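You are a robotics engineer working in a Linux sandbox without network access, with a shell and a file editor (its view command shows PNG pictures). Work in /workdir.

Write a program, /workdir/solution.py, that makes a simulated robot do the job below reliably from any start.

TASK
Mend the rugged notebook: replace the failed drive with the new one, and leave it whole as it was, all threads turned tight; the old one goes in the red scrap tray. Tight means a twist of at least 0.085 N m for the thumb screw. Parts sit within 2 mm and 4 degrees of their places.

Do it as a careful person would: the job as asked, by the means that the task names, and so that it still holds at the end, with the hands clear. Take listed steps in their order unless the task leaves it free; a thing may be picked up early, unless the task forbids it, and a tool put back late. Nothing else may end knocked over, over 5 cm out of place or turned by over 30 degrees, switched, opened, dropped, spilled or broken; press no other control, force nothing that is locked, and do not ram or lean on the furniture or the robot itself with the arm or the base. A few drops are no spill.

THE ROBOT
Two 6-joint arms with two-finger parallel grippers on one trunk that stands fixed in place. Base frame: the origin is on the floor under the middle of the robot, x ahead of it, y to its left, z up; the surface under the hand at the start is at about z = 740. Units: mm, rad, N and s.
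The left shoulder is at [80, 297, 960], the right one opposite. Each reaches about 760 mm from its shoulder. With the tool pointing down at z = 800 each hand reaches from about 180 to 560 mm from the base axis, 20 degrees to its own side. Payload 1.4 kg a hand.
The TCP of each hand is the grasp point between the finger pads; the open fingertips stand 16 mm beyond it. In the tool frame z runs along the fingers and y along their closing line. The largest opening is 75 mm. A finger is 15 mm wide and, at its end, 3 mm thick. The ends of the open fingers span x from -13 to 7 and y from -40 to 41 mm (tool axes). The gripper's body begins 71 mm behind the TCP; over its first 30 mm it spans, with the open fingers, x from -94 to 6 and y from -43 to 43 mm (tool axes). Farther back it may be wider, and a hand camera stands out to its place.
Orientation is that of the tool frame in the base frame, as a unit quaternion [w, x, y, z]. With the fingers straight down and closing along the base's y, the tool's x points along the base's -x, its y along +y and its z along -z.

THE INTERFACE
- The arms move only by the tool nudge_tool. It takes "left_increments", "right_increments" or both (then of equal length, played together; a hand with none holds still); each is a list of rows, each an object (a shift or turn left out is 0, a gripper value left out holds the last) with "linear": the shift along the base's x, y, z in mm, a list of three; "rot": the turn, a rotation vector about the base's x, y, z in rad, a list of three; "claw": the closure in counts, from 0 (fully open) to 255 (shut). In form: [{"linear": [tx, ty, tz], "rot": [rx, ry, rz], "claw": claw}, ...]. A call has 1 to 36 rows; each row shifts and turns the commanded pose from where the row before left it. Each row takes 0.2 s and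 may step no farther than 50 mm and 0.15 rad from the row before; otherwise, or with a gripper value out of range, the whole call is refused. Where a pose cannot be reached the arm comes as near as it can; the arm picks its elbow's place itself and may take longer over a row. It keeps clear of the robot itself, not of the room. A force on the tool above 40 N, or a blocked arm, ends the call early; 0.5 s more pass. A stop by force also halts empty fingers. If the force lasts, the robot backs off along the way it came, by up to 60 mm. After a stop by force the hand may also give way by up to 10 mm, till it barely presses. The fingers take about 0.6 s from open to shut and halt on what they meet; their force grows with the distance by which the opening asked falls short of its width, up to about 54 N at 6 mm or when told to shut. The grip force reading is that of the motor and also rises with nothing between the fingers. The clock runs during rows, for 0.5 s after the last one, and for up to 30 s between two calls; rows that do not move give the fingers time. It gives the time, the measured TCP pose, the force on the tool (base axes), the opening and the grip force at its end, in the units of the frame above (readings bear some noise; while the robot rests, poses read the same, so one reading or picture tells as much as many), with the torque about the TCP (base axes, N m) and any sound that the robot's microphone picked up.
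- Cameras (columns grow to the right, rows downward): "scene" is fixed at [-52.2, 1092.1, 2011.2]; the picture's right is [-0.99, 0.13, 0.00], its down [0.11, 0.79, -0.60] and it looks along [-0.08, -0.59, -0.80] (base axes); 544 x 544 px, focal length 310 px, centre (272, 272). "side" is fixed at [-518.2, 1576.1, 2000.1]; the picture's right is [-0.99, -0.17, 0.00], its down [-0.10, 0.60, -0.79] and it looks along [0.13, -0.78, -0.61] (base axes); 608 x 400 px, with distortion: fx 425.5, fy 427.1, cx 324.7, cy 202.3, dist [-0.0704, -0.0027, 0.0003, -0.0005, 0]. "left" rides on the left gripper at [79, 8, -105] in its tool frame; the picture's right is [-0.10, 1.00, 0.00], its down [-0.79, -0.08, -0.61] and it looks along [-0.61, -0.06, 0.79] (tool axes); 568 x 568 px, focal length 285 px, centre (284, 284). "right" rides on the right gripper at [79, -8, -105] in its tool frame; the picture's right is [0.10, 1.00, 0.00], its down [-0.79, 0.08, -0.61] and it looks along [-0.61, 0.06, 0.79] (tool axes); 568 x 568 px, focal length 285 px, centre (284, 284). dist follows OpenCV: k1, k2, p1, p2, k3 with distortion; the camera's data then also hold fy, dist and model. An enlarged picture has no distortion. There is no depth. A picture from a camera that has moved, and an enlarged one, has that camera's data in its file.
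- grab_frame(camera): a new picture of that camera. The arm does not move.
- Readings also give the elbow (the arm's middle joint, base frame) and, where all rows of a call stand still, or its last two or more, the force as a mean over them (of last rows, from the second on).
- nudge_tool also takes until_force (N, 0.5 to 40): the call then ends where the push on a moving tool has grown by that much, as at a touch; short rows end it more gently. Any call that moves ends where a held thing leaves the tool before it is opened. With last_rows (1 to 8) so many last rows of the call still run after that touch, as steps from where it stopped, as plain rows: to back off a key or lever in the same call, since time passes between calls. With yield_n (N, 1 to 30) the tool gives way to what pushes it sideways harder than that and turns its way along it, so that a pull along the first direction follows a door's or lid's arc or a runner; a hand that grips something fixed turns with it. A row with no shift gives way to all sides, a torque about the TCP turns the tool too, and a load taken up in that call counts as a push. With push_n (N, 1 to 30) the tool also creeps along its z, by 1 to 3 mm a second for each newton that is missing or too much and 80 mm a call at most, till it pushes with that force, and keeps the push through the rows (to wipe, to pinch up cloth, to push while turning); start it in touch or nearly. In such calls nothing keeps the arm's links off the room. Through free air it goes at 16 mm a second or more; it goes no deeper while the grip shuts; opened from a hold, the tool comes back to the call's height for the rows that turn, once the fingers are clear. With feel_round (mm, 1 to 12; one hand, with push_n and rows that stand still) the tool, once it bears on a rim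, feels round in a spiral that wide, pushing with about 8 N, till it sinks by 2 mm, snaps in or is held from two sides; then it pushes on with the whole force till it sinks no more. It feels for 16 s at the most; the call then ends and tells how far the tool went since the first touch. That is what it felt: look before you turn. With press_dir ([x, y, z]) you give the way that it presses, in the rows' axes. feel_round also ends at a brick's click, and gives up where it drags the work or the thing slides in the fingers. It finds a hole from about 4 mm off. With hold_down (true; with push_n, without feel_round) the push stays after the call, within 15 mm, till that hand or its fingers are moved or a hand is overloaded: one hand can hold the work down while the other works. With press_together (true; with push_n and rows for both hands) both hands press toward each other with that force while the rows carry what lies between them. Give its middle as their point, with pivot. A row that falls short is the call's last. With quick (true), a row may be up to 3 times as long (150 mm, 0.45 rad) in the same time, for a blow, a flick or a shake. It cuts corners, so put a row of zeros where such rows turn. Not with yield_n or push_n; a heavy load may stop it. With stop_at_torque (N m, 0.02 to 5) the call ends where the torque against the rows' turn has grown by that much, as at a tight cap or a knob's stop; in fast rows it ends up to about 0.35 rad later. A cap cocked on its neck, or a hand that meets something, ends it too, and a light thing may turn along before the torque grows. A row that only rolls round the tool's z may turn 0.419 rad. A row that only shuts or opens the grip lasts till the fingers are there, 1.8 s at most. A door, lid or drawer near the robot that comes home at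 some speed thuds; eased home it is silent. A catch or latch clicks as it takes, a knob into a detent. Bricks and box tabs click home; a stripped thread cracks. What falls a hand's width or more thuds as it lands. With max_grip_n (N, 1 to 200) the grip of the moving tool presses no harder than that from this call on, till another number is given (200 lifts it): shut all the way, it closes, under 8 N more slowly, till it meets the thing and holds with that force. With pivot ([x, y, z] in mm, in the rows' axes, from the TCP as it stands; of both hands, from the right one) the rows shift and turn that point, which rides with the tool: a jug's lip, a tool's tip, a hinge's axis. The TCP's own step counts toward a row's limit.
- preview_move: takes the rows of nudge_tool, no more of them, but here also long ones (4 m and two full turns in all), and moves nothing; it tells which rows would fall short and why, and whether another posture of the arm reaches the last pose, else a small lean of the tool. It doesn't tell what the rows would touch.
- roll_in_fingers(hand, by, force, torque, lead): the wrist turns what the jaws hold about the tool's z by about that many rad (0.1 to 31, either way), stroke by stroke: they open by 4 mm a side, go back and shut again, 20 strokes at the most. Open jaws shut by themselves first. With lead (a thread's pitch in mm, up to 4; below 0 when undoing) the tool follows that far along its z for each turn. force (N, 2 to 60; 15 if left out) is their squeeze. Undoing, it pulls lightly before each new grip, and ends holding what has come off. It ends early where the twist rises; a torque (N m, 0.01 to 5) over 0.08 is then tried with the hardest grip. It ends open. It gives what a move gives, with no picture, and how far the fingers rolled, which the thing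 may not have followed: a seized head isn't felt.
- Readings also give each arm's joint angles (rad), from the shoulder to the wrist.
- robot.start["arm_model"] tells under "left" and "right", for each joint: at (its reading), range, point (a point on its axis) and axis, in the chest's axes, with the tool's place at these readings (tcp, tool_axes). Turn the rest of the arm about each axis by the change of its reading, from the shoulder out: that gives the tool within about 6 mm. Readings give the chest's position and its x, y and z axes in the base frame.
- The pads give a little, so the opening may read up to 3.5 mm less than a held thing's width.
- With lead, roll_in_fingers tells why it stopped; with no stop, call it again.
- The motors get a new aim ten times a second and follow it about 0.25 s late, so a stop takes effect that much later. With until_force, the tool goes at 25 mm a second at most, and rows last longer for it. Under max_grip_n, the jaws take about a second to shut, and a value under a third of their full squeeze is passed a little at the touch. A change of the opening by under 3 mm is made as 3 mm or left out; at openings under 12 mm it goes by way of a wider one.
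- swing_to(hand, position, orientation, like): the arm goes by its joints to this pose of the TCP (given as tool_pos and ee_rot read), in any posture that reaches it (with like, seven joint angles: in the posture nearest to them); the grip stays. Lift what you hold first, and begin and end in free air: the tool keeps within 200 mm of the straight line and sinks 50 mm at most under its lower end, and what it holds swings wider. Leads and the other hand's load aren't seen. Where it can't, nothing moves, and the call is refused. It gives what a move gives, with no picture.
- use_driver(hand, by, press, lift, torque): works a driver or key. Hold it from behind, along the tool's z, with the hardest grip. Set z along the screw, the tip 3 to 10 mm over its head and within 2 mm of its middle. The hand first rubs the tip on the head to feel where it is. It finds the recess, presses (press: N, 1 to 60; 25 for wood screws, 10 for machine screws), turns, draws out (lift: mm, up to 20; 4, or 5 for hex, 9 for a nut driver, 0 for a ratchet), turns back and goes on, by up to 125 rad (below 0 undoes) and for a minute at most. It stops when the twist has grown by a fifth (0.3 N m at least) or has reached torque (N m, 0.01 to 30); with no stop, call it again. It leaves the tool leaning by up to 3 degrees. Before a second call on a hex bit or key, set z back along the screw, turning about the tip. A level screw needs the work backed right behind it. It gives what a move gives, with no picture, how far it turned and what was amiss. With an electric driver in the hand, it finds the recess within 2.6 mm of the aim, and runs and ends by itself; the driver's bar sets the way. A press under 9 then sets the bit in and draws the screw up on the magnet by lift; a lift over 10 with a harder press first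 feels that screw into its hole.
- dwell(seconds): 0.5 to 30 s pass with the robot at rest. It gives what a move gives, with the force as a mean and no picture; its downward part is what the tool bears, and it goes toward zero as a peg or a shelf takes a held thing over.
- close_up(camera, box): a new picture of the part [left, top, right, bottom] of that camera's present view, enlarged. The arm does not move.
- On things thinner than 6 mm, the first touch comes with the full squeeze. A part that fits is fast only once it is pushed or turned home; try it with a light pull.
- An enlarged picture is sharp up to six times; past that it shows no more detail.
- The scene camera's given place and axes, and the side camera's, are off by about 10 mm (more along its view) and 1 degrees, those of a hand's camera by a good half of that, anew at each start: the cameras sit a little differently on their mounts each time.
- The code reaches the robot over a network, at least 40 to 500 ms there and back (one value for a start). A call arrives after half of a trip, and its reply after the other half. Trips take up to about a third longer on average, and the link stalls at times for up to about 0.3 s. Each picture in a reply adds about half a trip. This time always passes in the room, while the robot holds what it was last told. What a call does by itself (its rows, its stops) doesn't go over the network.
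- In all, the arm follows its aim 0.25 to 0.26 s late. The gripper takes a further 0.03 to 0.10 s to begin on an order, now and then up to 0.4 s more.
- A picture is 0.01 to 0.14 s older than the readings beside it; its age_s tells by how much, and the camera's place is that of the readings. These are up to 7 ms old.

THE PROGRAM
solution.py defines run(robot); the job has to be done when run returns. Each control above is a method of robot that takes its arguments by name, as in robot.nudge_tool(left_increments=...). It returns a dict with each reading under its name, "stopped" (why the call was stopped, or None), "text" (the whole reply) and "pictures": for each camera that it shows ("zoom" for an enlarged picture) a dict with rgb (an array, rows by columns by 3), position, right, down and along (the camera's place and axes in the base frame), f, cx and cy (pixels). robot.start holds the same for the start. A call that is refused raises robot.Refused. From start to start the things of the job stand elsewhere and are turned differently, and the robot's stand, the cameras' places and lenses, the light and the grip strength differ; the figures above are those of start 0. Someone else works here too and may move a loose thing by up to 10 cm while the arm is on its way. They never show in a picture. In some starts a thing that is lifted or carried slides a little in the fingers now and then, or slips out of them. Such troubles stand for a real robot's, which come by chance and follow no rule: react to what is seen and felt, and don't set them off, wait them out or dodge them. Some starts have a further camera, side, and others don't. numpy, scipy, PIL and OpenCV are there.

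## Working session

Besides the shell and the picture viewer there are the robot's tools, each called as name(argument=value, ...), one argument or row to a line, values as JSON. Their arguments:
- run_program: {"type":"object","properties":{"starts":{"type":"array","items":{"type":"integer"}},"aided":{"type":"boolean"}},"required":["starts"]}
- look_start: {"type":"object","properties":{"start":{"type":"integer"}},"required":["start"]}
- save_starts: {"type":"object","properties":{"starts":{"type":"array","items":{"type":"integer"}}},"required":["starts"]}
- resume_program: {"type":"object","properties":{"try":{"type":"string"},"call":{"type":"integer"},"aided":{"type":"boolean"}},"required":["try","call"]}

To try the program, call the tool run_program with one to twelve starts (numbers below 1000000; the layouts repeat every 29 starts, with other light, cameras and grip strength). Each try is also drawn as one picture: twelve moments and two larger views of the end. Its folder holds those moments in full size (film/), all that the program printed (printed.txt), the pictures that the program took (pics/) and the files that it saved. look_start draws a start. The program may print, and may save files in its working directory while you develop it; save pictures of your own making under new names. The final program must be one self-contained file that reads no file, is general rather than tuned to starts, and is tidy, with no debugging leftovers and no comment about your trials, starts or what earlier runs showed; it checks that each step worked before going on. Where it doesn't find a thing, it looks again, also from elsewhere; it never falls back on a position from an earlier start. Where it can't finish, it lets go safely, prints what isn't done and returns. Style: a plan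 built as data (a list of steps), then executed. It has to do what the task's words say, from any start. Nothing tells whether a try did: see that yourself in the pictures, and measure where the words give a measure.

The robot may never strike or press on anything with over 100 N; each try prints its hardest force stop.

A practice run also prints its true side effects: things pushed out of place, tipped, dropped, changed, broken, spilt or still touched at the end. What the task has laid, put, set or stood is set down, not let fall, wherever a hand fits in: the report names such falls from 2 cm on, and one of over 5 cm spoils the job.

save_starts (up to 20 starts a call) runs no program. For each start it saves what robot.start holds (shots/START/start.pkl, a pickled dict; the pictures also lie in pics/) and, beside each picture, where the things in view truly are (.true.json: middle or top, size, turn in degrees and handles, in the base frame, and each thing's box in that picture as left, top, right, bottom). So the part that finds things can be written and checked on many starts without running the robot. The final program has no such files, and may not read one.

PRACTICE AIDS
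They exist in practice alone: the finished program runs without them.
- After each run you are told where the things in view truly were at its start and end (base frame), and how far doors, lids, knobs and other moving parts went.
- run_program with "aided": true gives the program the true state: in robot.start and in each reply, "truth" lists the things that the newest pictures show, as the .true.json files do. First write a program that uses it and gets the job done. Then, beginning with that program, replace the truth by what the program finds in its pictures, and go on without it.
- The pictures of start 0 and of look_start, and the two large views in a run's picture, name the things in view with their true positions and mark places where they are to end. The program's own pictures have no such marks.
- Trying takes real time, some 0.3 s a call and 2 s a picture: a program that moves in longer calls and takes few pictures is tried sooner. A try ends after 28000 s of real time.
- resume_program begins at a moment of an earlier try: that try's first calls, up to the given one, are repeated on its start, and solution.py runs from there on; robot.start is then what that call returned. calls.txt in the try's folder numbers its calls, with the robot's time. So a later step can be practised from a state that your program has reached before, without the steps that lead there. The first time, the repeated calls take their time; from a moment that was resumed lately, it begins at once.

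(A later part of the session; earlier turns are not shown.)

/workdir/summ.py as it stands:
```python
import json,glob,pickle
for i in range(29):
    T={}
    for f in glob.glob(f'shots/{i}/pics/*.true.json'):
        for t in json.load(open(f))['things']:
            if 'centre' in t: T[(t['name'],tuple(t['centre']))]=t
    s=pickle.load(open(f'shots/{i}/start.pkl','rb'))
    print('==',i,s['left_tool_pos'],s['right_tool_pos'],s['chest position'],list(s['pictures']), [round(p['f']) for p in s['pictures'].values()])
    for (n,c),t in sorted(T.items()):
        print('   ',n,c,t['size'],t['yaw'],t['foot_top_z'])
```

View /workdir/runs/003_start1/pics/002_left.png

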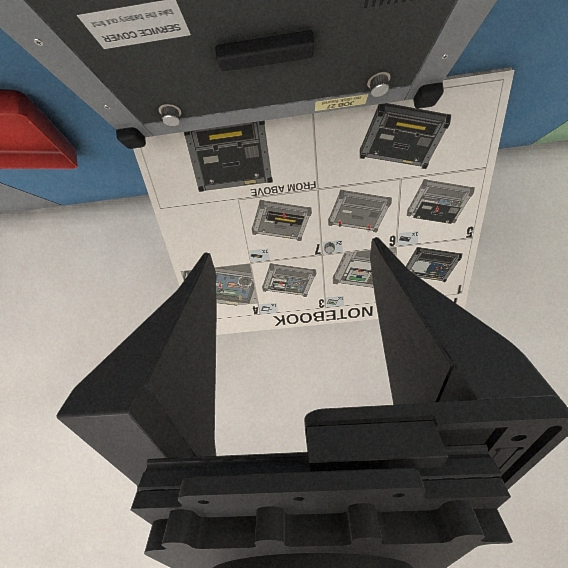

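View /workdir/runs/003_start1/pics/012_left.png

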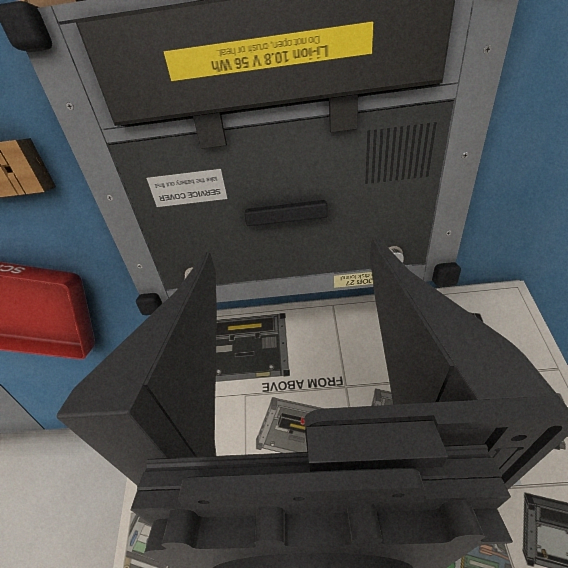

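```bash
cd /workdir; python3 -c "
from PIL import Image
for n in ['005_left','003_zoom','006_zoom','007_zoom','008_zoom','009_zoom','015_zoom','016_zoom']:
    im=Image.open(f'runs/003_start1/pics/{n}.png').rotate(180); print(im.size); im.save(f'/tmp/{n}.png')
"
```

```text
(568, 568)
(568, 568)
(568, 568)
(568, 568)
(568, 568)
(568, 568)
(568, 568)
(568, 568)
```

View /tmp/005_left.png

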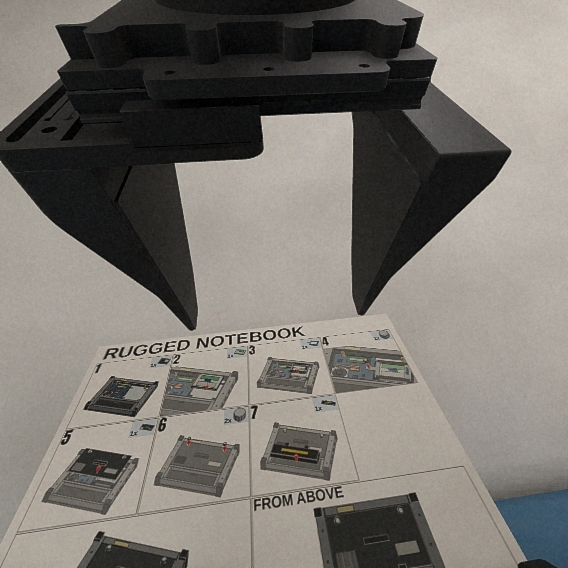

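```bash
cd /workdir; cat > solution.py <<'E'
import numpy as np, json
from scipy.spatial.transform import Rotation as Ro
def Rq(q): return Ro.from_quat([q[1],q[2],q[3],q[0]])
DOWN=Rq([0,0,1,0])
def run(robot):
    s=robot.start
    cmd={h:[np.array(s[h+'_tool_pos']),Rq(s[h+'_ee_rot'])] for h in('left','right')}
    def move(h,p,R,claw=None,n=None):
        p0,R0=cmd[h]; d=np.array(p)-p0; rv=(R*R0.inv()).as_rotvec()
        n=n or int(max(np.linalg.norm(d)/25,np.linalg.norm(rv)/0.1,1))+1
        rows=[{'linear':(d/n).tolist(),'rot':(rv/n).tolist()} for _ in range(n)]
        if claw is not None:
            for r in rows:r['claw']=claw
        r=robot.nudge_tool(**{h+'_increments':rows})
        cmd[h]=[np.array(p,float),R]
        print(r[h+'_tool_pos'],r[h+'_ee_rot'],r['stopped'])
        return r
    def zoom(h,P,size):
        c=robot.grab_frame(camera=h)['pictures'][h]
        for p in P:
            d=np.array(p)-c['position']; z=d@c['along']
            u=c['cx']+c['f']*(d@c['right'])/z; v=c['cy']+c['f']*(d@c['down'])/z
            w=max(c['f']*size/z/2,40)
            u=np.clip(u,w,568-w); v=np.clip(v,w,568-w)
            robot.close_up(camera=h,box=[int(u-w),int(v-w),int(u+w),int(v+w)])
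    def L(col,s): return [581+193*s,206+150-100*col,740+265*s]
    move('left',[590,290,1060],Ro.from_rotvec([0,-0.9,0])*DOWN)
    zoom('left',[L(0,.78),L(1,.78),L(0,.53),L(1,.53)],130)
    move('left',[590,110,1060],Ro.from_rotvec([0,-0.9,0])*DOWN)
    zoom('left',[L(2,.78),L(3,.78),L(2,.53)],130)
    move('left',[500,165,960],Ro.from_rotvec([0,-0.5,0])*DOWN)
    zoom('left',[L(.5,.2),L(2.5,.2)],190)
    move('left',[400,165,900],DOWN)
    zoom('left',[[373,165,790],[373,260,790],[373,70,790]],150)
    move('left',[330,165,860],Ro.from_rotvec([0,-0.5,0])*DOWN)
    zoom('left',[[373,165,790],[373,260,790],[373,70,790]],150)
    move('left',[430,165,880],Ro.from_rotvec([0,0,-1.3])*DOWN)
    zoom('left',[[373,165,790],[500,250,790],[373,260,790]],150)
    move('right',[330,-130,880],DOWN)
    zoom('right',[[290,-130,750],[410,-100,756]],150)
E
```

```text
(no output)
```

run_program(
  starts=[1],
)

```text
start 1: the program ran to its end; ended at 21 s after 34 calls; force stops 0; side effects: none; picture: runs/004_start1/film.png
truly, at the start (base frame, mm): service cover middle [461.0, 165.0, 789.0], turned -90.0 degrees; drive middle [290.0, -130.0, 750.0], turned -110.0 degrees; clip-in battery middle [373.0, 165.0, 782.0], turned -90.0 degrees; thumb screw middle [511.0, 253.0, 786.0], turned -90.0 degrees; thumb screw middle [511.0, 77.0, 786.0], turned -90.0 degrees; red scrap tray top [548.0, -148.0, 744.0], turned -107.0 degrees; rugged notebook middle [435.0, 165.0, 771.0], turned -90.0 degrees; screw block middle [410.0, -100.0, 748.0], turned -90.0 degrees; steel thumb nut middle [281.0, -365.0, 757.0], turned 90.0 degrees; cooler clip middle [329.0, -365.0, 762.0], turned -90.0 degrees; red scrap tray middle [548.0, -148.0, 752.0], turned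 -107.0 degrees; notebook leaflet middle [678.0, 206.0, 873.0], turned -90.0 degrees; cooler clip middle [329.0, -410.0, 762.0], turned -90.0 degrees
truly, at the end (base frame, mm): service cover middle [461.0, 165.0, 789.0], turned -90.0 degrees; drive middle [290.0, -130.0, 750.0], turned -110.0 degrees; clip-in battery middle [373.0, 165.0, 782.0], turned -90.0 degrees; thumb screw middle [511.0, 253.0, 786.0], turned -90.0 degrees; thumb screw middle [511.0, 77.0, 786.0], turned -90.0 degrees; red scrap tray top [548.0, -148.0, 744.0], turned -107.0 degrees; rugged notebook middle [435.0, 165.0, 771.0], turned -90.0 degrees; screw block middle [410.0, -100.0, 748.0], turned -90.0 degrees; notebook leaflet middle [678.0, 206.0, 873.0], turned -90.0 degrees; red scrap tray middle [548.0, -148.0, 752.0], turned -107.0 degrees; cooler clip middle [329.0, -365.0, 762.0], turned -90.0 degrees; cooler clip middle [329.0, -410.0, 762.0], turned -90.0 degrees; parts block middle [305.0, -435.0, 746.0], turned -90.0 degrees; mainboard middle [485.0, -445.0, 769.0], turned -90.0 degrees
[586.8, 287.4, 1056.8] [0.428, 0.0, 0.904, 0.002] None
[591.6, 111.8, 1063.3] [0.437, 0.002, 0.9, -0.003] None
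[500.6, 164.7, 958.9] [0.246, 0.005, 0.969, 0.001] None
[405.2, 166.5, 904.9] [0.015, 0.003, 1.0, -0.003] None
[330.4, 164.2, 857.6] [0.239, 0.004, 0.971, 0.0] None
[426.4, 166.0, 881.2] [0.003, 0.602, 0.798, 0.001] None
[329.9, -128.6, 884.2] [0.008, 0.003, 1.0, 0.003] None
```

```bash
cd /workdir; cat > mont.py <<'E'
import sys
from PIL import Image, ImageDraw
# mont.py out cols rot size files...
out,cols,rot,size=sys.argv[1],int(sys.argv[2]),int(sys.argv[3]),int(sys.argv[4]); fs=sys.argv[5:]
rows=(len(fs)+cols-1)//cols
M=Image.new('RGB',(cols*size,rows*size))
for i,f in enumerate(fs):
    im=Image.open(f).convert('RGB').rotate(rot); k=size/max(im.size); im=im.resize((int(im.size[0]*k),int(im.size[1]*k)),Image.LANCZOS)
    ImageDraw.Draw(im).text((3,3),f.split('/')[-1],fill=(255,0,255))
    M.paste(im,((i%cols)*size,(i//cols)*size))
M.save(out)
E
ls runs/004_start1/pics/*.png; cd runs/004_start1/pics; python3 /workdir/mont.py /tmp/a.png 2 180 568 003_zoom.png 004_zoom.png 009_zoom.png 010_zoom.png;  python3 /workdir/mont.py /tmp/b.png 2 180 568 005_zoom.png 006_zoom.png 011_zoom.png 015_zoom.png
```

```text
runs/004_start1/pics/000_left.png
runs/004_start1/pics/000_right.png
runs/004_start1/pics/000_scene.png
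runs/004_start1/pics/000_side.png
runs/004_start1/pics/002_left.png
runs/004_start1/pics/003_zoom.png
runs/004_start1/pics/004_zoom.png
runs/004_start1/pics/005_zoom.png
runs/004_start1/pics/006_zoom.png
runs/004_start1/pics/009_left.png
runs/004_start1/pics/010_zoom.png
runs/004_start1/pics/011_zoom.png
runs/004_start1/pics/012_zoom.png
runs/004_start1/pics/014_left.png
runs/004_start1/pics/015_zoom.png
runs/004_start1/pics/016_zoom.png
runs/004_start1/pics/018_left.png
runs/004_start1/pics/019_zoom.png
runs/004_start1/pics/020_zoom.png
runs/004_start1/pics/022_zoom.png
runs/004_start1/pics/024_left.png
runs/004_start1/pics/025_zoom.png
runs/004_start1/pics/026_zoom.png
runs/004_start1/pics/027_zoom.png
runs/004_start1/pics/030_left.png
runs/004_start1/pics/031_zoom.png
runs/004_start1/pics/032_zoom.png
runs/004_start1/pics/033_zoom.png
runs/004_start1/pics/035_right.png
runs/004_start1/pics/036_zoom.png
runs/004_start1/pics/037_zoom.pngTraceback (most recent call last):
  File "/workdir/mont.py", line 8, in <module>
    im=Image.open(f).convert('RGB').rotate(rot); k=size/max(im.size); im=im.resize((int(im.size[0]*k),int(im.size[1]*k)),Image.LANCZOS)
       ~~~~~~~~~~^^^
    fp = builtins.open(filename, "rb")
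FileNotFoundError: [Errno 2] No such file or directory: '009_zoom.png'
```

View /tmp/a.png

```text
The path /tmp/a.png does not exist. Please provide a valid path.
```

View /tmp/b.png

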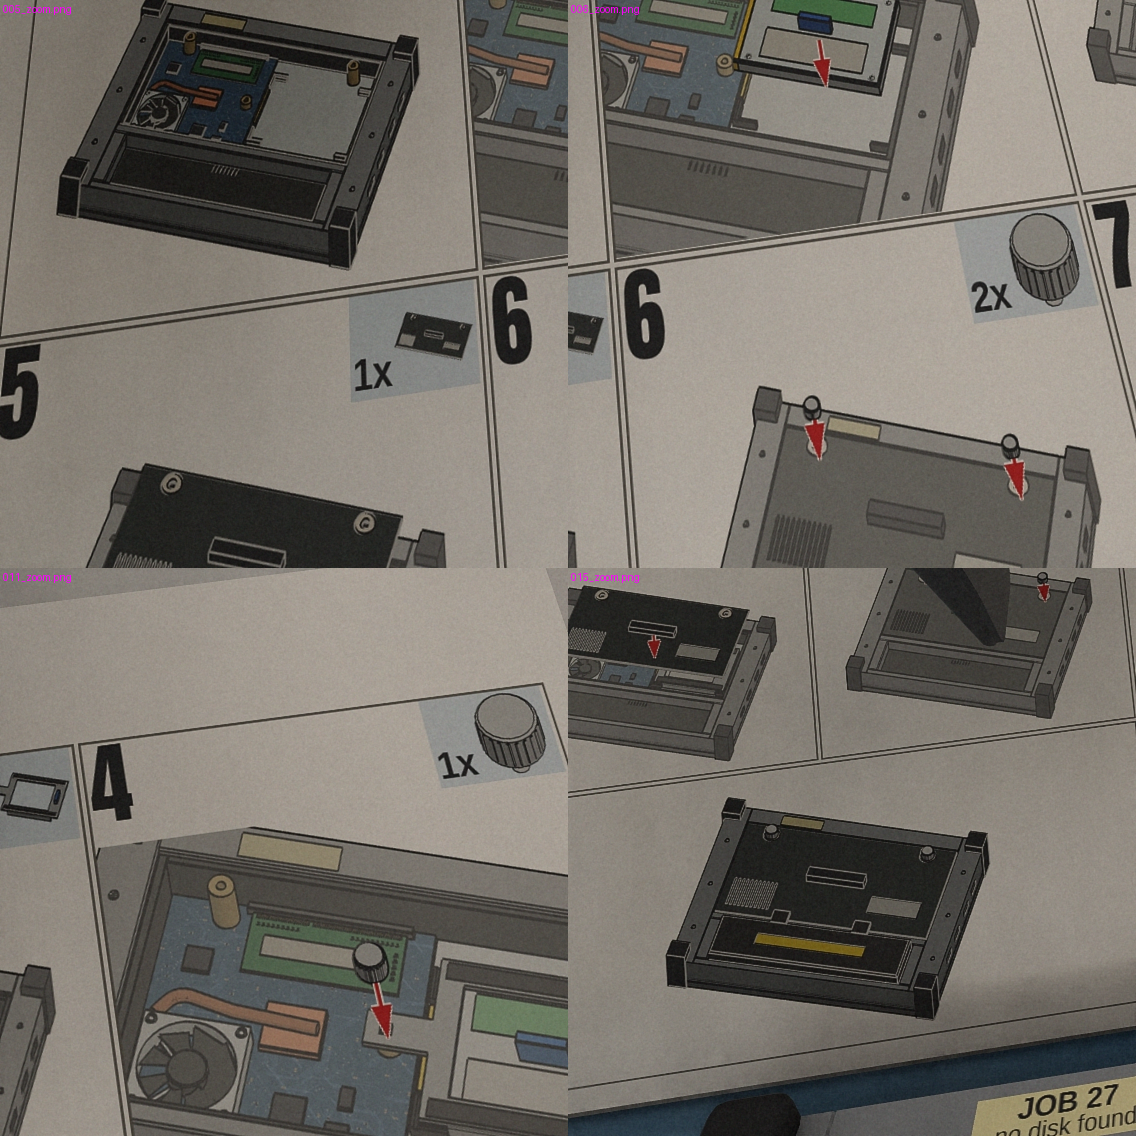

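```bash
cd /workdir/runs/004_start1/pics; python3 /workdir/mont.py /tmp/a.png 2 180 568 004_zoom.png 010_zoom.png 012_zoom.png 016_zoom.png;  python3 /workdir/mont.py /tmp/b.png 2 180 568 024_left.png 030_left.png 036_zoom.png 037_zoom.png
```

```text
(no output)
```

View /tmp/a.png

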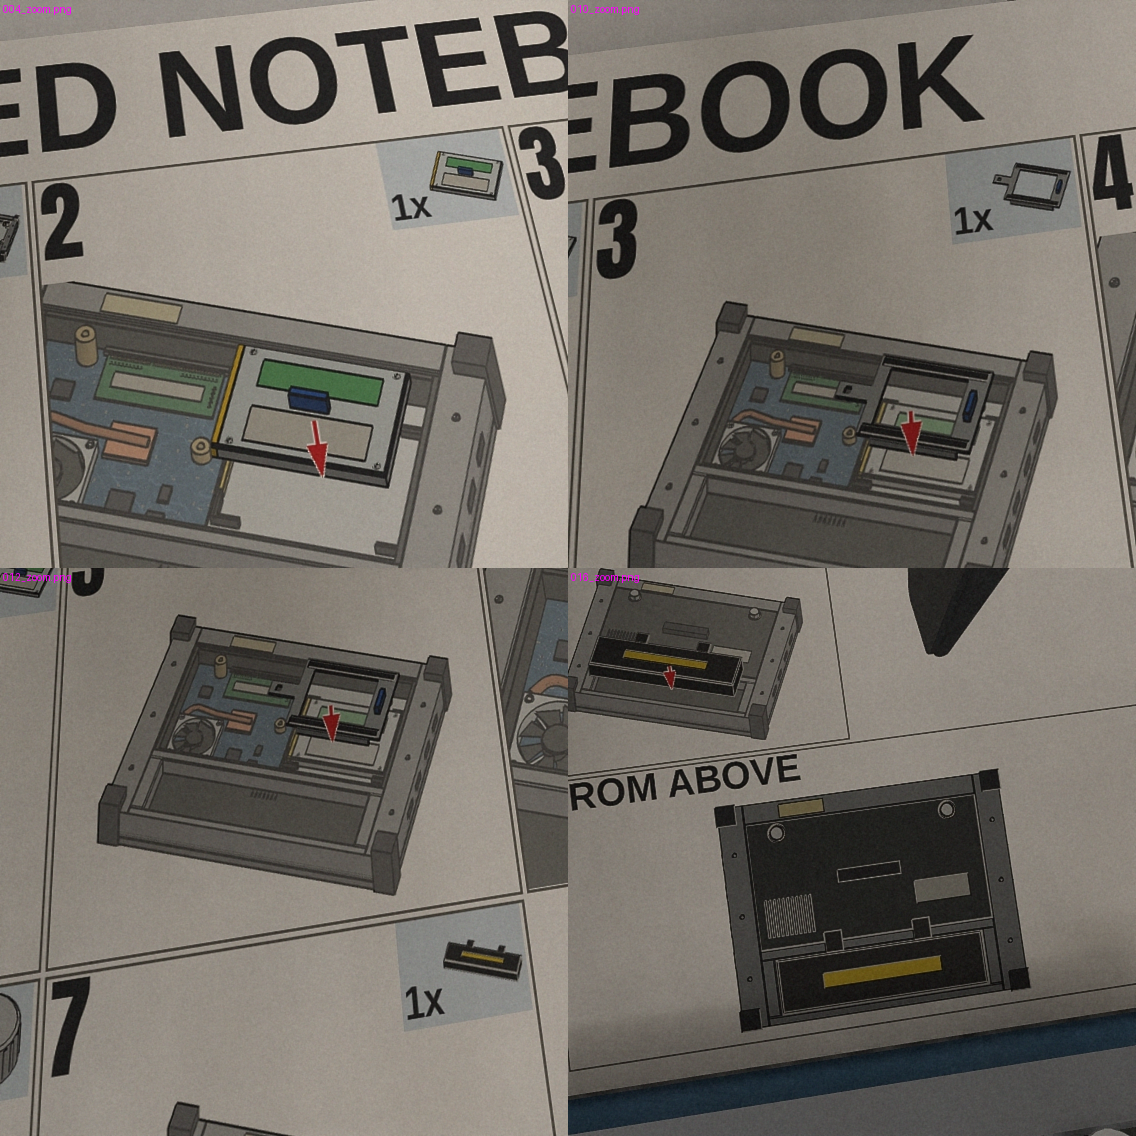

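View /tmp/b.png

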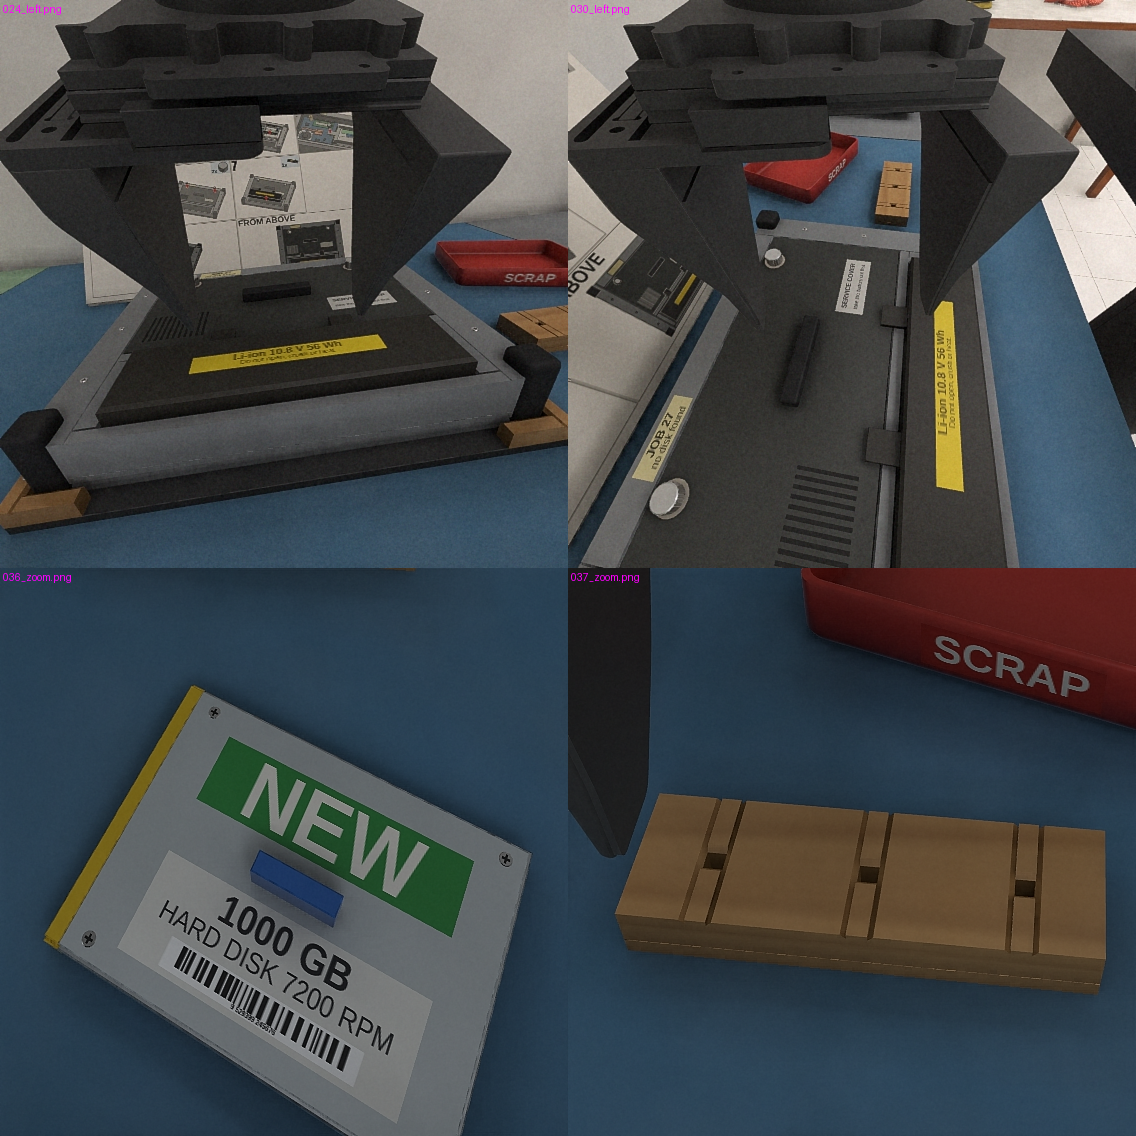

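```bash
cd /workdir
cat > exp_head.py <<'E'
import numpy as np, json, pickle
from scipy.spatial.transform import Rotation as Ro
def Rq(q): return Ro.from_quat([q[1],q[2],q[3],q[0]])
DOWN=Rq([0,0,1,0])
class X:
    def __init__(s,robot):
        s.robot=robot; st=robot.start; s.log=[]
        s.cmd={h:[np.array(st[h+'_tool_pos']),Rq(st[h+'_ee_rot'])] for h in('left','right')}
    def rec(s,tag,r):
        s.log.append(dict(tag=tag,cmd={h:(s.cmd[h][0].tolist(),s.cmd[h][1].as_quat().tolist()) for h in s.cmd},r={k:v for k,v in r.items() if k not in('text',)}))
    def move(s,h,p,R,claw=None,n=None,still=0,tag='move',**kw):
        p0,R0=s.cmd[h]; d=np.array(p)-p0; rv=(R*R0.inv()).as_rotvec()
        n=n or int(max(np.linalg.norm(d)/25,np.linalg.norm(rv)/0.1))+1
        rows=[{'linear':(d/n).tolist(),'rot':(rv/n).tolist()} for _ in range(n)]+[{'linear':[0,0,0]} for _ in range(still)]
        if claw is not None:
            for r in rows:r['claw']=claw
        r=s.robot.nudge_tool(**{h+'_increments':rows},**kw)
        s.cmd[h]=[np.array(p,float),R]; s.rec(tag,r)
        return r
    def pic(s,h,tag='pic'):
        r=s.robot.grab_frame(camera=h); s.rec(tag,r); return r['pictures'][h]
    def zoom(s,h,box,tag='zoom'):
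        r=s.robot.close_up(camera=h,box=box); s.rec(tag,r); return r['pictures']['zoom']
    def save(s): pickle.dump(s.log,open('log.pkl','wb'))
def ori(yaw,tilt): return Ro.from_rotvec([0,0,yaw])*Ro.from_rotvec([0,-tilt,0])*DOWN
E
cat > e.py <<'E'
def run(robot):
    x=X(robot); rng=np.random.default_rng(0)
    x.move('right',[250,-250,1000],DOWN)
    for P,R in (([480,120,860],ori(-.4,.45)),([380,250,860],ori(-1.4,.1))):
        P=np.array(P,float)
        x.move('left',P,R,still=2)
        r=robot.dwell(seconds=2); x.rec('dwell',r)
        for ax in range(3):
            e=np.eye(3)[ax]
            for k in [1,2,3,4,5,6,8,10,9,8,7,6,5,4,2,0,-2,-4,-6,-8,-10,0]:
                x.move('left',P+e*k,R,still=2,tag=f'ax{ax}')
        for k in range(25):
            x.move('left',P+rng.normal(size=3)*10,Ro.from_rotvec(rng.normal(size=3)*.03)*R,still=2,tag='rand')
    x.move('left',[380,150,950],ori(0,0))
    x.move('right',[380,-10,900],ori(1.57,0.9))
    x.pic('right'); x.zoom('right',[150,100,450,400])
    x.move('left',[380,150,950],ori(0,0),claw=255,still=4)
    x.pic('right'); x.pic('left')
    x.move('left',[380,150,950],ori(0,0),claw=128,still=4)
    x.pic('left')
    x.move('left',[380,150,950],ori(0,0),claw=0,still=4)
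    x.pic('left')
    x.save()
E
cat exp_head.py e.py > solution.py
```

```text
(no output)
```

run_program(
  starts=[1],
)

```text
start 1: the program ran to its end; ended at 253 s after 198 calls; force stops 0; side effects: none; picture: runs/005_start1/film.png
truly, at the start (base frame, mm): service cover middle [461.0, 165.0, 789.0], turned -90.0 degrees; drive middle [290.0, -130.0, 750.0], turned -110.0 degrees; clip-in battery middle [373.0, 165.0, 782.0], turned -90.0 degrees; thumb screw middle [511.0, 253.0, 786.0], turned -90.0 degrees; thumb screw middle [511.0, 77.0, 786.0], turned -90.0 degrees; red scrap tray top [548.0, -148.0, 744.0], turned -107.0 degrees; rugged notebook middle [435.0, 165.0, 771.0], turned -90.0 degrees; screw block middle [410.0, -100.0, 748.0], turned -90.0 degrees; steel thumb nut middle [281.0, -365.0, 757.0], turned 90.0 degrees; cooler clip middle [329.0, -365.0, 762.0], turned -90.0 degrees; red scrap tray middle [548.0, -148.0, 752.0], turned -107.0 degrees; notebook leaflet middle [678.0, 206.0, 873.0], turned -90.0 degrees; cooler clip middle [329.0, -410.0, 762.0], turned -90.0 degrees
truly, at the end (base frame, mm): service cover middle [461.0, 165.0, 789.0], turned -90.0 degrees; drive middle [290.0, -130.0, 750.0], turned -110.0 degrees; clip-in battery middle [373.0, 165.0, 782.0], turned -90.0 degrees; thumb screw middle [511.0, 253.0, 786.0], turned -90.0 degrees; thumb screw middle [511.0, 77.0, 786.0], turned -90.0 degrees; red scrap tray top [548.0, -148.0, 744.0], turned -107.0 degrees; screw block middle [410.0, -100.0, 748.0], turned -90.0 degrees; rugged notebook middle [435.0, 165.0, 771.0], turned -90.0 degrees; red scrap tray middle [548.0, -148.0, 752.0], turned -107.0 degrees; notebook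 leaflet middle [678.0, 206.0, 873.0], turned -90.0 degrees; cooler clip middle [329.0, -365.0, 762.0], turned -90.0 degrees; cooler clip middle [329.0, -410.0, 762.0], turned -90.0 degrees
```

```bash
cd /workdir; ls runs/005_start1 runs/005_start1/pics | tr '\n' ' '; cat > kin.py <<'E'
import numpy as np,pickle
from scipy.spatial.transform import Rotation as Ro
J=[0,1,3,4,5,6]
class Kin:
    def __init__(s,m,chest):
        s.at=np.array(m['at'])[J]; s.pt=np.array(m['point'])[J]+chest; s.ax=np.array(m['axis'])[J]; s.ax/=np.linalg.norm(s.ax,axis=1)[:,None]
        s.rng=np.array(m['range'])[J]; s.p=np.array(m['tcp'])+chest; s.R=Ro.from_matrix(np.array(m['tool_axes']).T).as_matrix()
    def fk(s,q,jac=False):
        R=np.eye(3);t=np.zeros(3);A=[];P=[]
        for a,p,d in zip(s.ax,s.pt,q-s.at):
            A.append(R@a);P.append(R@p+t); r=Ro.from_rotvec(a*d).as_matrix(); t=t+R@(p-r@p); R=R@r
        p=R@s.p+t
        if jac: return p,R@s.R,np.r_[np.cross(A,p-np.array(P)).T,np.array(A).T]
        return p,R@s.R
    def ik(s,p,R,q):
        q=np.array(q,float)
        for i in range(60):
            pp,RR,Jm=s.fk(q,True); e=np.r_[p-pp,200*Ro.from_matrix(R@RR.T).as_rotvec()]; Jm[3:]*=200
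            if np.abs(e).max()<1e-3:break
            d=np.linalg.solve(Jm.T@Jm+25*np.eye(6),Jm.T@e); q=np.clip(q+d*min(1,.3/np.abs(d).max()),*s.rng.T)
        return q,np.linalg.norm(e)
def load(start,h):
    s=pickle.load(open(f'/workdir/shots/{start%29}/start.pkl','rb')); return Kin(s['arm_model'][h],np.array([0,0,960.]))
E
cat > an.py <<'E'
from kin import *
np.set_printoptions(precision=1,suppress=True,linewidth=200)
L=pickle.load(open('runs/005_start1/log.pkl','rb')); K=load(1,'left')
for i,l in enumerate(L[:70]):
    r=l['r']; q=np.array(r['left_joint angles'])[J]; p,R,Jm=K.fk(q,True)
    pc,Rc=np.array(l['cmd']['left'][0]),Ro.from_quat(l['cmd']['left'][1]).as_matrix()
    qc,_=K.ik(pc,Rc,q); Jm[:3]/=1000
    tau=Jm.T@np.r_[r['left_contact_force'],r['left_torque']]
    print(l['tag'],pc,'err',np.array(r['left_tool_pos'])-pc,'fk',p-r['left_tool_pos'],'dq',(q-qc)*1000,'tau',np.round(tau*10),r['left_contact_force'])
E
python3 an.py
```

```text
runs/005_start1: calls.txt film film.png log.pkl pics printed.txt solution.py  runs/005_start1/pics: 000_left.json 000_left.png 000_right.json 000_right.png 000_scene.json 000_scene.png 000_side.json 000_side.png 223_right.json 223_right.png 224_zoom.json 224_zoom.png 226_right.json 226_right.png 227_left.json 227_left.png 229_left.json 229_left.png 231_left.json 231_left.png move [ 299.8  147.5 1002.6] err [ 0.  -0.1  0. ] fk [0.2 0.2 0.2] dq [-0.5  0.8 -1.6  1.   0.1 -0.5] tau [-1.  1.  1.  0.  1.  0.] [0.0, 0.4, -0.5]
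move [480. 120. 860.] err [ 0.3 -2.   6.5] fk [0.3 0.2 0.1] dq [  4.7 -16.9   3.4  -3.1   6.8   9.2] tau [ 2. -5. -3. -0. -1.  0.] [-0.4, -0.3, 1.3]
dwell [480. 120. 860.] err [ 0.3 -2.   6.5] fk [0.3 0.2 0.1] dq [  4.7 -16.9   3.4  -3.1   6.8   9.2] tau [ 1. -1.  1.  1. -0.  1.] [-0.6, -0.1, 0.4]
ax0 [481. 120. 860.] err [-1.1 -1.6  3.4] fk [0.1 0.2 0.1] dq [  5.6 -13.2   8.6  -5.    7.2   6.1] tau [-1. -1.  7.  6.  0.  0.] [-2.8, 1.3, 0.8]
ax0 [482. 120. 860.] err [-2.1 -1.6  3.4] fk [0.1 0.2 0.1] dq [  6.5 -16.5  13.9  -6.9   7.6   6.9] tau [ 2.  4. 10.  7. -1.  1.] [-2.8, 0.5, -0.4]
ax0 [483. 120. 860.] err [-2.1 -2.2  2.4] fk [0.2 0.4 0. ] dq [  7.5 -12.8  12.2  -6.9   8.    7.7] tau [ 7.  4. 14. 10. -2.  1.] [-4.5, 0.3, 0.0]
ax0 [484. 120. 860.] err [-1.4 -2.1  2.9] fk [-0.2 -0.2 -0.3] dq [  8.4 -12.1  10.5  -6.9   8.4   7.5] tau [ 1.  2. 10.  7. -0.  1.] [-3.2, 1.1, 0.1]
ax0 [485. 120. 860.] err [-2.4 -2.1  2.9] fk [-0.2 -0.2 -0.3] dq [  9.3 -15.5  15.8  -8.8   8.8   8.4] tau [-2.  4. 13.  9.  1.  0.] [-3.5, 1.9, -0.2]
ax0 [486. 120. 860.] err [-2.1 -2.5  2.5] fk [ 0.4  0.3 -0.4] dq [  8.2 -11.8  12.1  -8.8   9.2   9.2] tau [ 2.  7. 13.  8. -0.  0.] [-3.1, 0.8, -0.9]
ax0 [488. 120. 860.] err [-2.1 -1.7  2.6] fk [-0.1  0.2  0.3] dq [  7.  -15.5  14.8  -7.8   8.    6.8] tau [ 4.  4. 15. 11. -1.  1.] [-4.8, 1.0, 0.0]
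ax0 [490. 120. 860.] err [-2.5 -1.6  2.2] fk [-0.   0.1  0.1] dq [  6.8 -15.2  16.6  -8.9   6.7   6.4] tau [ 2.  5. 13.  8. -1.  1.] [-3.6, 0.8, -0.5]
ax0 [489. 120. 860.] err [-1.6 -1.7  2.2] fk [0.2 0.5 0.1] dq [  5.9 -11.9  11.2  -6.9   8.3   7.6] tau [ 1.  8. 18. 12. -0.  0.] [-4.7, 1.6, -0.7]
ax0 [488. 120. 860.] err [-0.6 -1.6  2.3] fk [0.2 0.4 0. ] dq [ 5.  -8.5  5.8 -4.8  8.   4.8] tau [ 3.  3.  5.  3. -1.  1.] [-1.3, -0.3, -0.4]
ax0 [487. 120. 860.] err [ 0.4 -1.5  2.3] fk [0.2 0.3 0. ] dq [ 4.1 -5.1  0.4 -2.8  7.6  4. ] tau [ 2. -0.  3.  3. -0.  0.] [-1.4, 0.1, 0.4]
ax0 [486. 120. 860.] err [ 1.4 -1.7  2.4] fk [0.4 0.5 0.8] dq [ 3.2 -3.8 -4.9 -0.8  7.2  3.2] tau [ 6. -3. -7. -5. -2.  1.] [1.4, -2.0, 0.1]
ax0 [485. 120. 860.] err [ 1.1 -1.5  1.7] fk [ 0.4 -0.3  0.6] dq [ 4.3 -0.5 -7.2  1.2  6.8  4.4] tau [  2. -10. -11.  -5.  -1.   1.] [1.3, -1.0, 1.9]
ax0 [484. 120. 860.] err [ 1.9 -2.   1.7] fk [0.6 0.2 0.6] dq [  3.4   2.9 -12.5   3.1   6.4   3.5] tau [ 1. -7. -8. -4. -0.  0.] [1.0, -0.8, 1.2]
ax0 [482. 120. 860.] err [ 2.5 -1.8  0.3] fk [-0.1 -0.1  0.2] dq [  3.5   9.5 -17.1   7.1   5.6   1.9] tau [  2.  -7. -13.  -8.  -1.   1.] [2.6, -1.8, 1.0]
ax0 [480. 120. 860.] err [ 0.6 -0.8 -3.2] fk [0.  0.  0.1] dq [  2.7  16.1 -15.6  10.9   4.8   0.2] tau [-2. -4. -7. -4.  1. -0.] [1.9, -0.4, 0.6]
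ax0 [478. 120. 860.] err [ 0.6  0.  -5.4] fk [-0.2  0.2 -0. ] dq [  0.8  21.7 -16.   11.7   4.   -1.5] tau [ 3. -1. -9. -7. -1.  0.] [2.9, -2.0, -0.5]
ax0 [476. 120. 860.] err [ 0.9  0.4 -4.7] fk [0.2 0.4 0.1] dq [ -1.1  22.3 -20.3  15.5   3.1  -3.1] tau [ -4.  -5. -12.  -7.   2.  -0.] [3.2, -0.5, 0.6]
ax0 [474. 120. 860.] err [-0.2  1.5 -5.9] fk [-0.3 -0.2  0.4] dq [ -1.   18.8 -11.5  12.2   2.3  -4.9] tau [-2. -0. -9. -7.  1. -0.] [3.2, -0.9, -0.5]
ax0 [472. 120. 860.] err [-0.2  1.9 -5.3] fk [-0.2  0.3 -0.4] dq [-2.9 18.3 -9.7 10.8  1.5 -6.6] tau [ -1.  -5. -13.  -8.   1.  -0.] [3.6, -1.3, 0.4]
ax0 [470. 120. 860.] err [-0.3  2.1 -6.7] fk [-0.2  0.  -0.4] dq [-2.8 20.8 -7.8  7.4  0.6 -8.3] tau [-0.  1. -8. -7.  0. -0.] [3.2, -1.2, -1.0]
ax0 [480. 120. 860.] err [-1.2 -0.4  2.5] fk [0.2 0.3 0.3] dq [  2.7 -11.9   8.4  -3.1   4.8   0.2] tau [-4.  1.  7.  6.  1. -0.] [-2.0, 1.7, 0.3]
ax1 [480. 121. 860.] err [-1.2 -1.4  2.5] fk [0.2 0.3 0.3] dq [  4.9 -10.4   6.2  -2.3   5.7   2.2] tau [-1.  1.  7.  6.  1. -0.] [-2.3, 1.1, 0.3]
ax1 [480. 122. 860.] err [-1.  -1.5  2.4] fk [ 0.2 -0.2  0.4] dq [ 6.  -9.   4.  -1.4  6.7  4.1] tau [-0. -2.  0.  1.  0.  0.] [-0.6, 0.3, 0.6]
ax1 [480. 123. 860.] err [-0.8 -2.2  2.4] fk [0.4 0.4 0.4] dq [ 6.2 -7.6  1.8 -0.6  7.6  6.1] tau [ 2.  0.  3.  2. -1.  1.] [-1.2, -0.1, 0.1]
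ax1 [480. 124. 860.] err [-0.2 -2.7  2.5] fk [-0.3 -0.3  0.3] dq [ 8.4 -6.3 -0.4  0.2  6.6  6.1] tau [ 6.  0.  0. -0. -2.  1.] [-0.5, -1.2, -0.1]
ax1 [480. 125. 860.] err [ 0.3 -1.9  2.6] fk [ 0.  -0.2  0.2] dq [ 5.6 -4.9 -2.6  0.9  5.5  5. ] tau [ 2. -2. -2. -0. -1.  1.] [-0.2, -0.6, 0.5]
ax1 [480. 126. 860.] err [ 1.  -1.6  2.6] fk [0.  0.2 0.2] dq [ 3.8 -3.5 -4.8  1.7  6.5  5. ] tau [ 2. -5. -6. -3. -1.  1.] [0.9, -1.0, 0.9]
ax1 [480. 128. 860.] err [ 1.5 -1.8  2.4] fk [0.4 0.5 0.4] dq [ 3.1 -0.8 -9.   3.3  7.4  6. ] tau [-2. -2. -6. -4.  1. -0.] [1.7, -0.2, 0.2]
ax1 [480. 130. 860.] err [-0.1 -1.5  0.5] fk [ 0.2 -0.2  0.2] dq [ 5.5  1.9 -6.2  4.8  7.3  5.9] tau [ 2. -4. -8. -5. -1.  1.] [1.5, -1.3, 0.5]
ax1 [480. 129. 860.] err [-0.1 -0.5  0.4] fk [ 0.2 -0.2  0.3] dq [ 3.3  0.6 -4.1  4.   6.3  3.9] tau [-0. -3. -1. -0.  0.  0.] [-0.2, 0.0, 0.6]
ax1 [480. 128. 860.] err [-0.2  0.3  0.4] fk [ 0.3 -0.   0.3] dq [ 1.1 -0.8 -2.   3.3  5.4  2. ] tau [ 4.  3.  4.  2. -2.  1.] [-1.0, -0.8, -0.5]
ax1 [480. 127. 860.] err [-0.1  0.7  0.5] fk [-0.2 -0.3  0.2] dq [ 0.9 -2.1  0.1  2.5  4.4 -0. ] tau [-0.  2.  4.  3.  0.  1.] [-0.9, 0.3, -0.3]
ax1 [480. 126. 860.] err [-0.3  1.4  0.5] fk [0.  0.  0.2] dq [-1.2 -3.5  2.2  1.7  3.5 -2. ] tau [ 1.  0.  1.  1. -1.  0.] [-0.6, -0.1, 0.2]
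ax1 [480. 125. 860.] err [-0.4  1.8  0.5] fk [-0.2 -0.2  0.2] dq [-1.4 -4.9  4.4  0.9  2.5 -4. ] tau [-5.  2.  7.  5.  2. -1.] [-1.5, 1.7, 0.1]
ax1 [480. 124. 860.] err [-0.9  2.1  0.6] fk [ 0.1 -0.   0.1] dq [-2.6 -6.3  6.6  0.2  1.6 -3.9] tau [-3.  1.  4.  3.  1. -1.] [-1.1, 1.2, 0.1]
ax1 [480. 122. 860.] err [-1.1  3.3  0.5] fk [0.1 0.3 0.2] dq [-5.  -9.  11.  -1.4  1.7 -7.9] tau [-4.  4.  8.  5.  1. -0.] [-1.3, 1.5, -0.6]
ax1 [480. 120. 860.] err [-1.8  2.8  0.7] fk [0.1 0.4 0.3] dq [ -4.3 -11.9  14.4  -3.1  -0.2  -7.8] tau [-4.  5.  9.  5.  2. -1.] [-1.5, 1.8, -0.6]
ax1 [480. 118. 860.] err [-1.7  3.1  0.5] fk [-0.3  0.2  0.3] dq [ -4.6 -12.7  16.9  -4.8  -2.1 -10.7] tau [ 4.  4. 12.  8. -1.  0.] [-3.5, 0.7, 0.0]
ax1 [480. 116. 860.] err [-0.9  1.8  1.7] fk [-0.2  0.4  0.3] dq [ -3.9 -13.6  14.5  -6.5  -4.   -9.5] tau [-5.  5. 14. 10.  2. -1.] [-3.4, 2.8, -0.3]
ax1 [480. 114. 860.] err [-2.1  1.6  0.9] fk [-0.2  0.6 -0.2] dq [ -3.2 -13.5  19.2  -8.2  -4.8  -9.4] tau [-5.  7. 14.  9.  2. -1.] [-2.7, 2.7, -0.9]
ax1 [480. 112. 860.] err [-0.7  1.9  1.5] fk [-0.  -0.5  0.2] dq [ -3.5 -12.5  14.9 -10.   -6.7 -11.3] tau [ 1.  5. 14.  9. -0. -1.] [-3.6, 1.4, -0.5]
ax1 [480. 110. 860.] err [0.3 1.4 1.9] fk [0.2 0.1 0.2] dq [ -4.8 -10.5  10.6  -9.8  -6.6 -10.1] tau [-1.  5. 14.  9.  1. -1.] [-3.7, 2.0, -0.3]
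ax1 [480. 120. 860.] err [ 1.2 -4.6  1.3] fk [ 0.2 -0.4  0.1] dq [  8.7   4.1 -10.6  -1.1   0.8   4.2] tau [-0. -5. -8. -5.  0.  1.] [1.8, -0.9, 0.6]
ax2 [480. 120. 861.] err [ 1.6 -3.4  0.2] fk [0.5 0.1 0.2] dq [ 4.7  5.5 -8.5 -4.5  0.8  4.2] tau [  1.  -7. -12.  -7.  -0.   0.] [2.3, -1.2, 1.1]
ax2 [480. 120. 862.] err [ 1.6 -3.4 -0.7] fk [-0.3 -0.6  0. ] dq [ 6.7  6.9 -6.4 -6.   0.8  4.2] tau [ 2. -2. -8. -6. -1.  1.] [1.9, -1.5, -0.1]
ax2 [480. 120. 863.] err [ 1.5 -3.4 -1.7] fk [-0.2 -0.6  0. ] dq [ 6.7  8.2 -4.3 -9.4  0.8  4.2] tau [ 0. -2. -7. -6. -0.  1.] [2.0, -1.0, 0.0]
ax2 [480. 120. 864.] err [ 0.9 -2.8 -2.6] fk [ 0.2 -0.1 -0.3] dq [ 4.7  9.6 -2.2 -9.9  0.8  4.2] tau [ 1. -1. -2. -2. -0.  0.] [0.5, -0.4, 0.0]
ax2 [480. 120. 865.] err [ 0.9 -2.8 -3.6] fk [ 0.2 -0.1 -0.3] dq [  4.7  10.9  -0.  -13.4   0.8   4.2] tau [-1.  4.  2.  0.  0.  0.] [0.4, 0.1, -0.9]
ax2 [480. 120. 866.] err [-0.3 -2.6 -5. ] fk [0.2 0.2 0.6] dq [  4.7  10.2   2.1 -10.8   0.8   4.2] tau [ 2.  2. -1. -2. -0.  1.] [0.9, -0.9, -0.8]
ax2 [480. 120. 868.] err [-2.4 -1.5 -7.5] fk [0.2 0.1 0.5] dq [ 4.7 12.8  6.5 -7.8  0.8  4.2] tau [ 3.  5.  1. -1. -1.  0.] [0.5, -1.0, -1.4]
ax2 [480. 120. 870.] err [-3.9 -0.9 -9.9] fk [0.2 0.1 0.4] dq [ 4.7 15.3 10.9 -7.8  0.8  4.2] tau [-1. 12. 10.  3.  0.  0.] [-0.7, 0.4, -2.6]
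ax2 [480. 120. 869.] err [-3.9 -0.9 -9. ] fk [0.2 0.1 0.5] dq [ 4.7 14.1  8.7 -4.3  0.8  4.2] tau [ 5.  5.  2. -0. -2.  1.] [-0.1, -1.3, -1.3]
ax2 [480. 120. 868.] err [-3.9 -0.9 -8. ] fk [0.2 0.1 0.5] dq [ 4.7 12.8  6.5 -0.8  0.8  4.2] tau [ 5.  4.  2.  0. -2.  1.] [-0.3, -1.1, -0.9]
ax2 [480. 120. 867.] err [-3.9 -1.  -7.1] fk [0.2 0.2 0.6] dq [ 4.7 11.5  4.3  2.7  0.8  4.2] tau [ 1.  2. -1. -1. -0.  0.] [0.5, -0.5, -0.6]
ax2 [480. 120. 866.] err [-3.8 -0.2 -6.1] fk [ 0.3  0.4 -0.2] dq [ 2.7 12.2  2.1  6.2  0.8  2.2] tau [ 3.  2. -0. -1. -1.  1.] [0.3, -0.8, -0.7]
ax2 [480. 120. 865.] err [-3.7 -0.3 -5.1] fk [-0.2 -0.4 -0.2] dq [ 4.7 10.9 -0.   9.6  0.8  4.2] tau [ 1.  4.  2.  1. -0.  0.] [-0.1, -0.3, -0.8]
ax2 [480. 120. 864.] err [-3.3 -0.6 -3.9] fk [ 0.  -0.4 -0.2] dq [ 4.7  9.6 -2.2 10.1  0.8  4.2] tau [ 6. -3. -8. -5. -2.  1.] [1.4, -2.1, 0.3]
ax2 [480. 120. 862.] err [-2.2 -1.3 -1.8] fk [-0.2 -0.1 -0.1] dq [ 4.7  6.9 -6.4 13.   0.8  4.2] tau [-1. -2. -9. -6.  0.  0.] [2.6, -0.9, 0.0]
ax2 [480. 120. 860.] err [-0.7 -2.   0.5] fk [ 0.2 -0.2  0.2] dq [  4.7   4.1 -10.6  10.9   0.8   4.2] tau [ 5. -5. -8. -5. -2.  1.] [1.3, -1.8, 0.8]
ax2 [480. 120. 858.] err [-0.6 -2.   1.8] fk [ 0.  -0.2 -0. ] dq [  4.7   1.4 -10.7  12.8   0.8   4.2] tau [-4.  3. -3. -3.  1.  0.] [2.0, -0.1, -1.0]
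ax2 [480. 120. 856.] err [ 0.3 -2.3  3.6] fk [ 0.3 -0.4  0.3] dq [  4.7  -1.5 -13.7  12.7   0.8   4.2] tau [ 5. -4. -8. -5. -2.  1.] [1.5, -1.9, 0.5]
ax2 [480. 120. 854.] err [ 0.6 -2.7  4.8] fk [-0.2  0.1 -0.2] dq [  4.7  -4.3 -11.7  12.5   0.8   4.2] tau [-1. -6. -5. -2.  0.  0.] [0.6, 0.0, 1.3]
ax2 [480. 120. 852.] err [ 0.7 -2.5  5.6] fk [-0.3 -0.1 -0.1] dq [  4.7  -7.3 -10.6  12.4   0.8   4.2] tau [ 2. -7. -9. -4. -1.  1.] [1.3, -1.3, 1.2]
ax2 [480. 120. 850.] err [ 0.9 -2.4  6.4] fk [-0.5 -0.2  0.1] dq [  4.7 -10.2  -9.5  12.2   0.8   4.2] tau [ 5. -3. -3. -1. -2.  1.] [-0.2, -1.0, 0.8]
ax2 [480. 120. 860.] err [-3.2 -1.2 -4.2] fk [0.1 0.2 0.1] dq [ 4.7  4.1  8.4 -3.1  0.8  4.2] tau [ 0.  3.  5.  3.  0. -0.] [-1.1, 0.5, -0.4]
rand [481.3 118.7 866.4] err [-2.8 -0.6 -7.3] fk [0.7 0.1 0.8] dq [ 0.5 14.9 -0.3  1.3 -8.1 -6. ] tau [ 2.  3.  2.  1. -1. -1.] [-0.3, -0.2, -0.7]
```

```bash
cd /workdir/runs/005_start1/pics; python3 /workdir/mont.py /tmp/a.png 2 180 568 223_right.png 226_right.png 227_left.png 229_left.png
```

```text
(no output)
```

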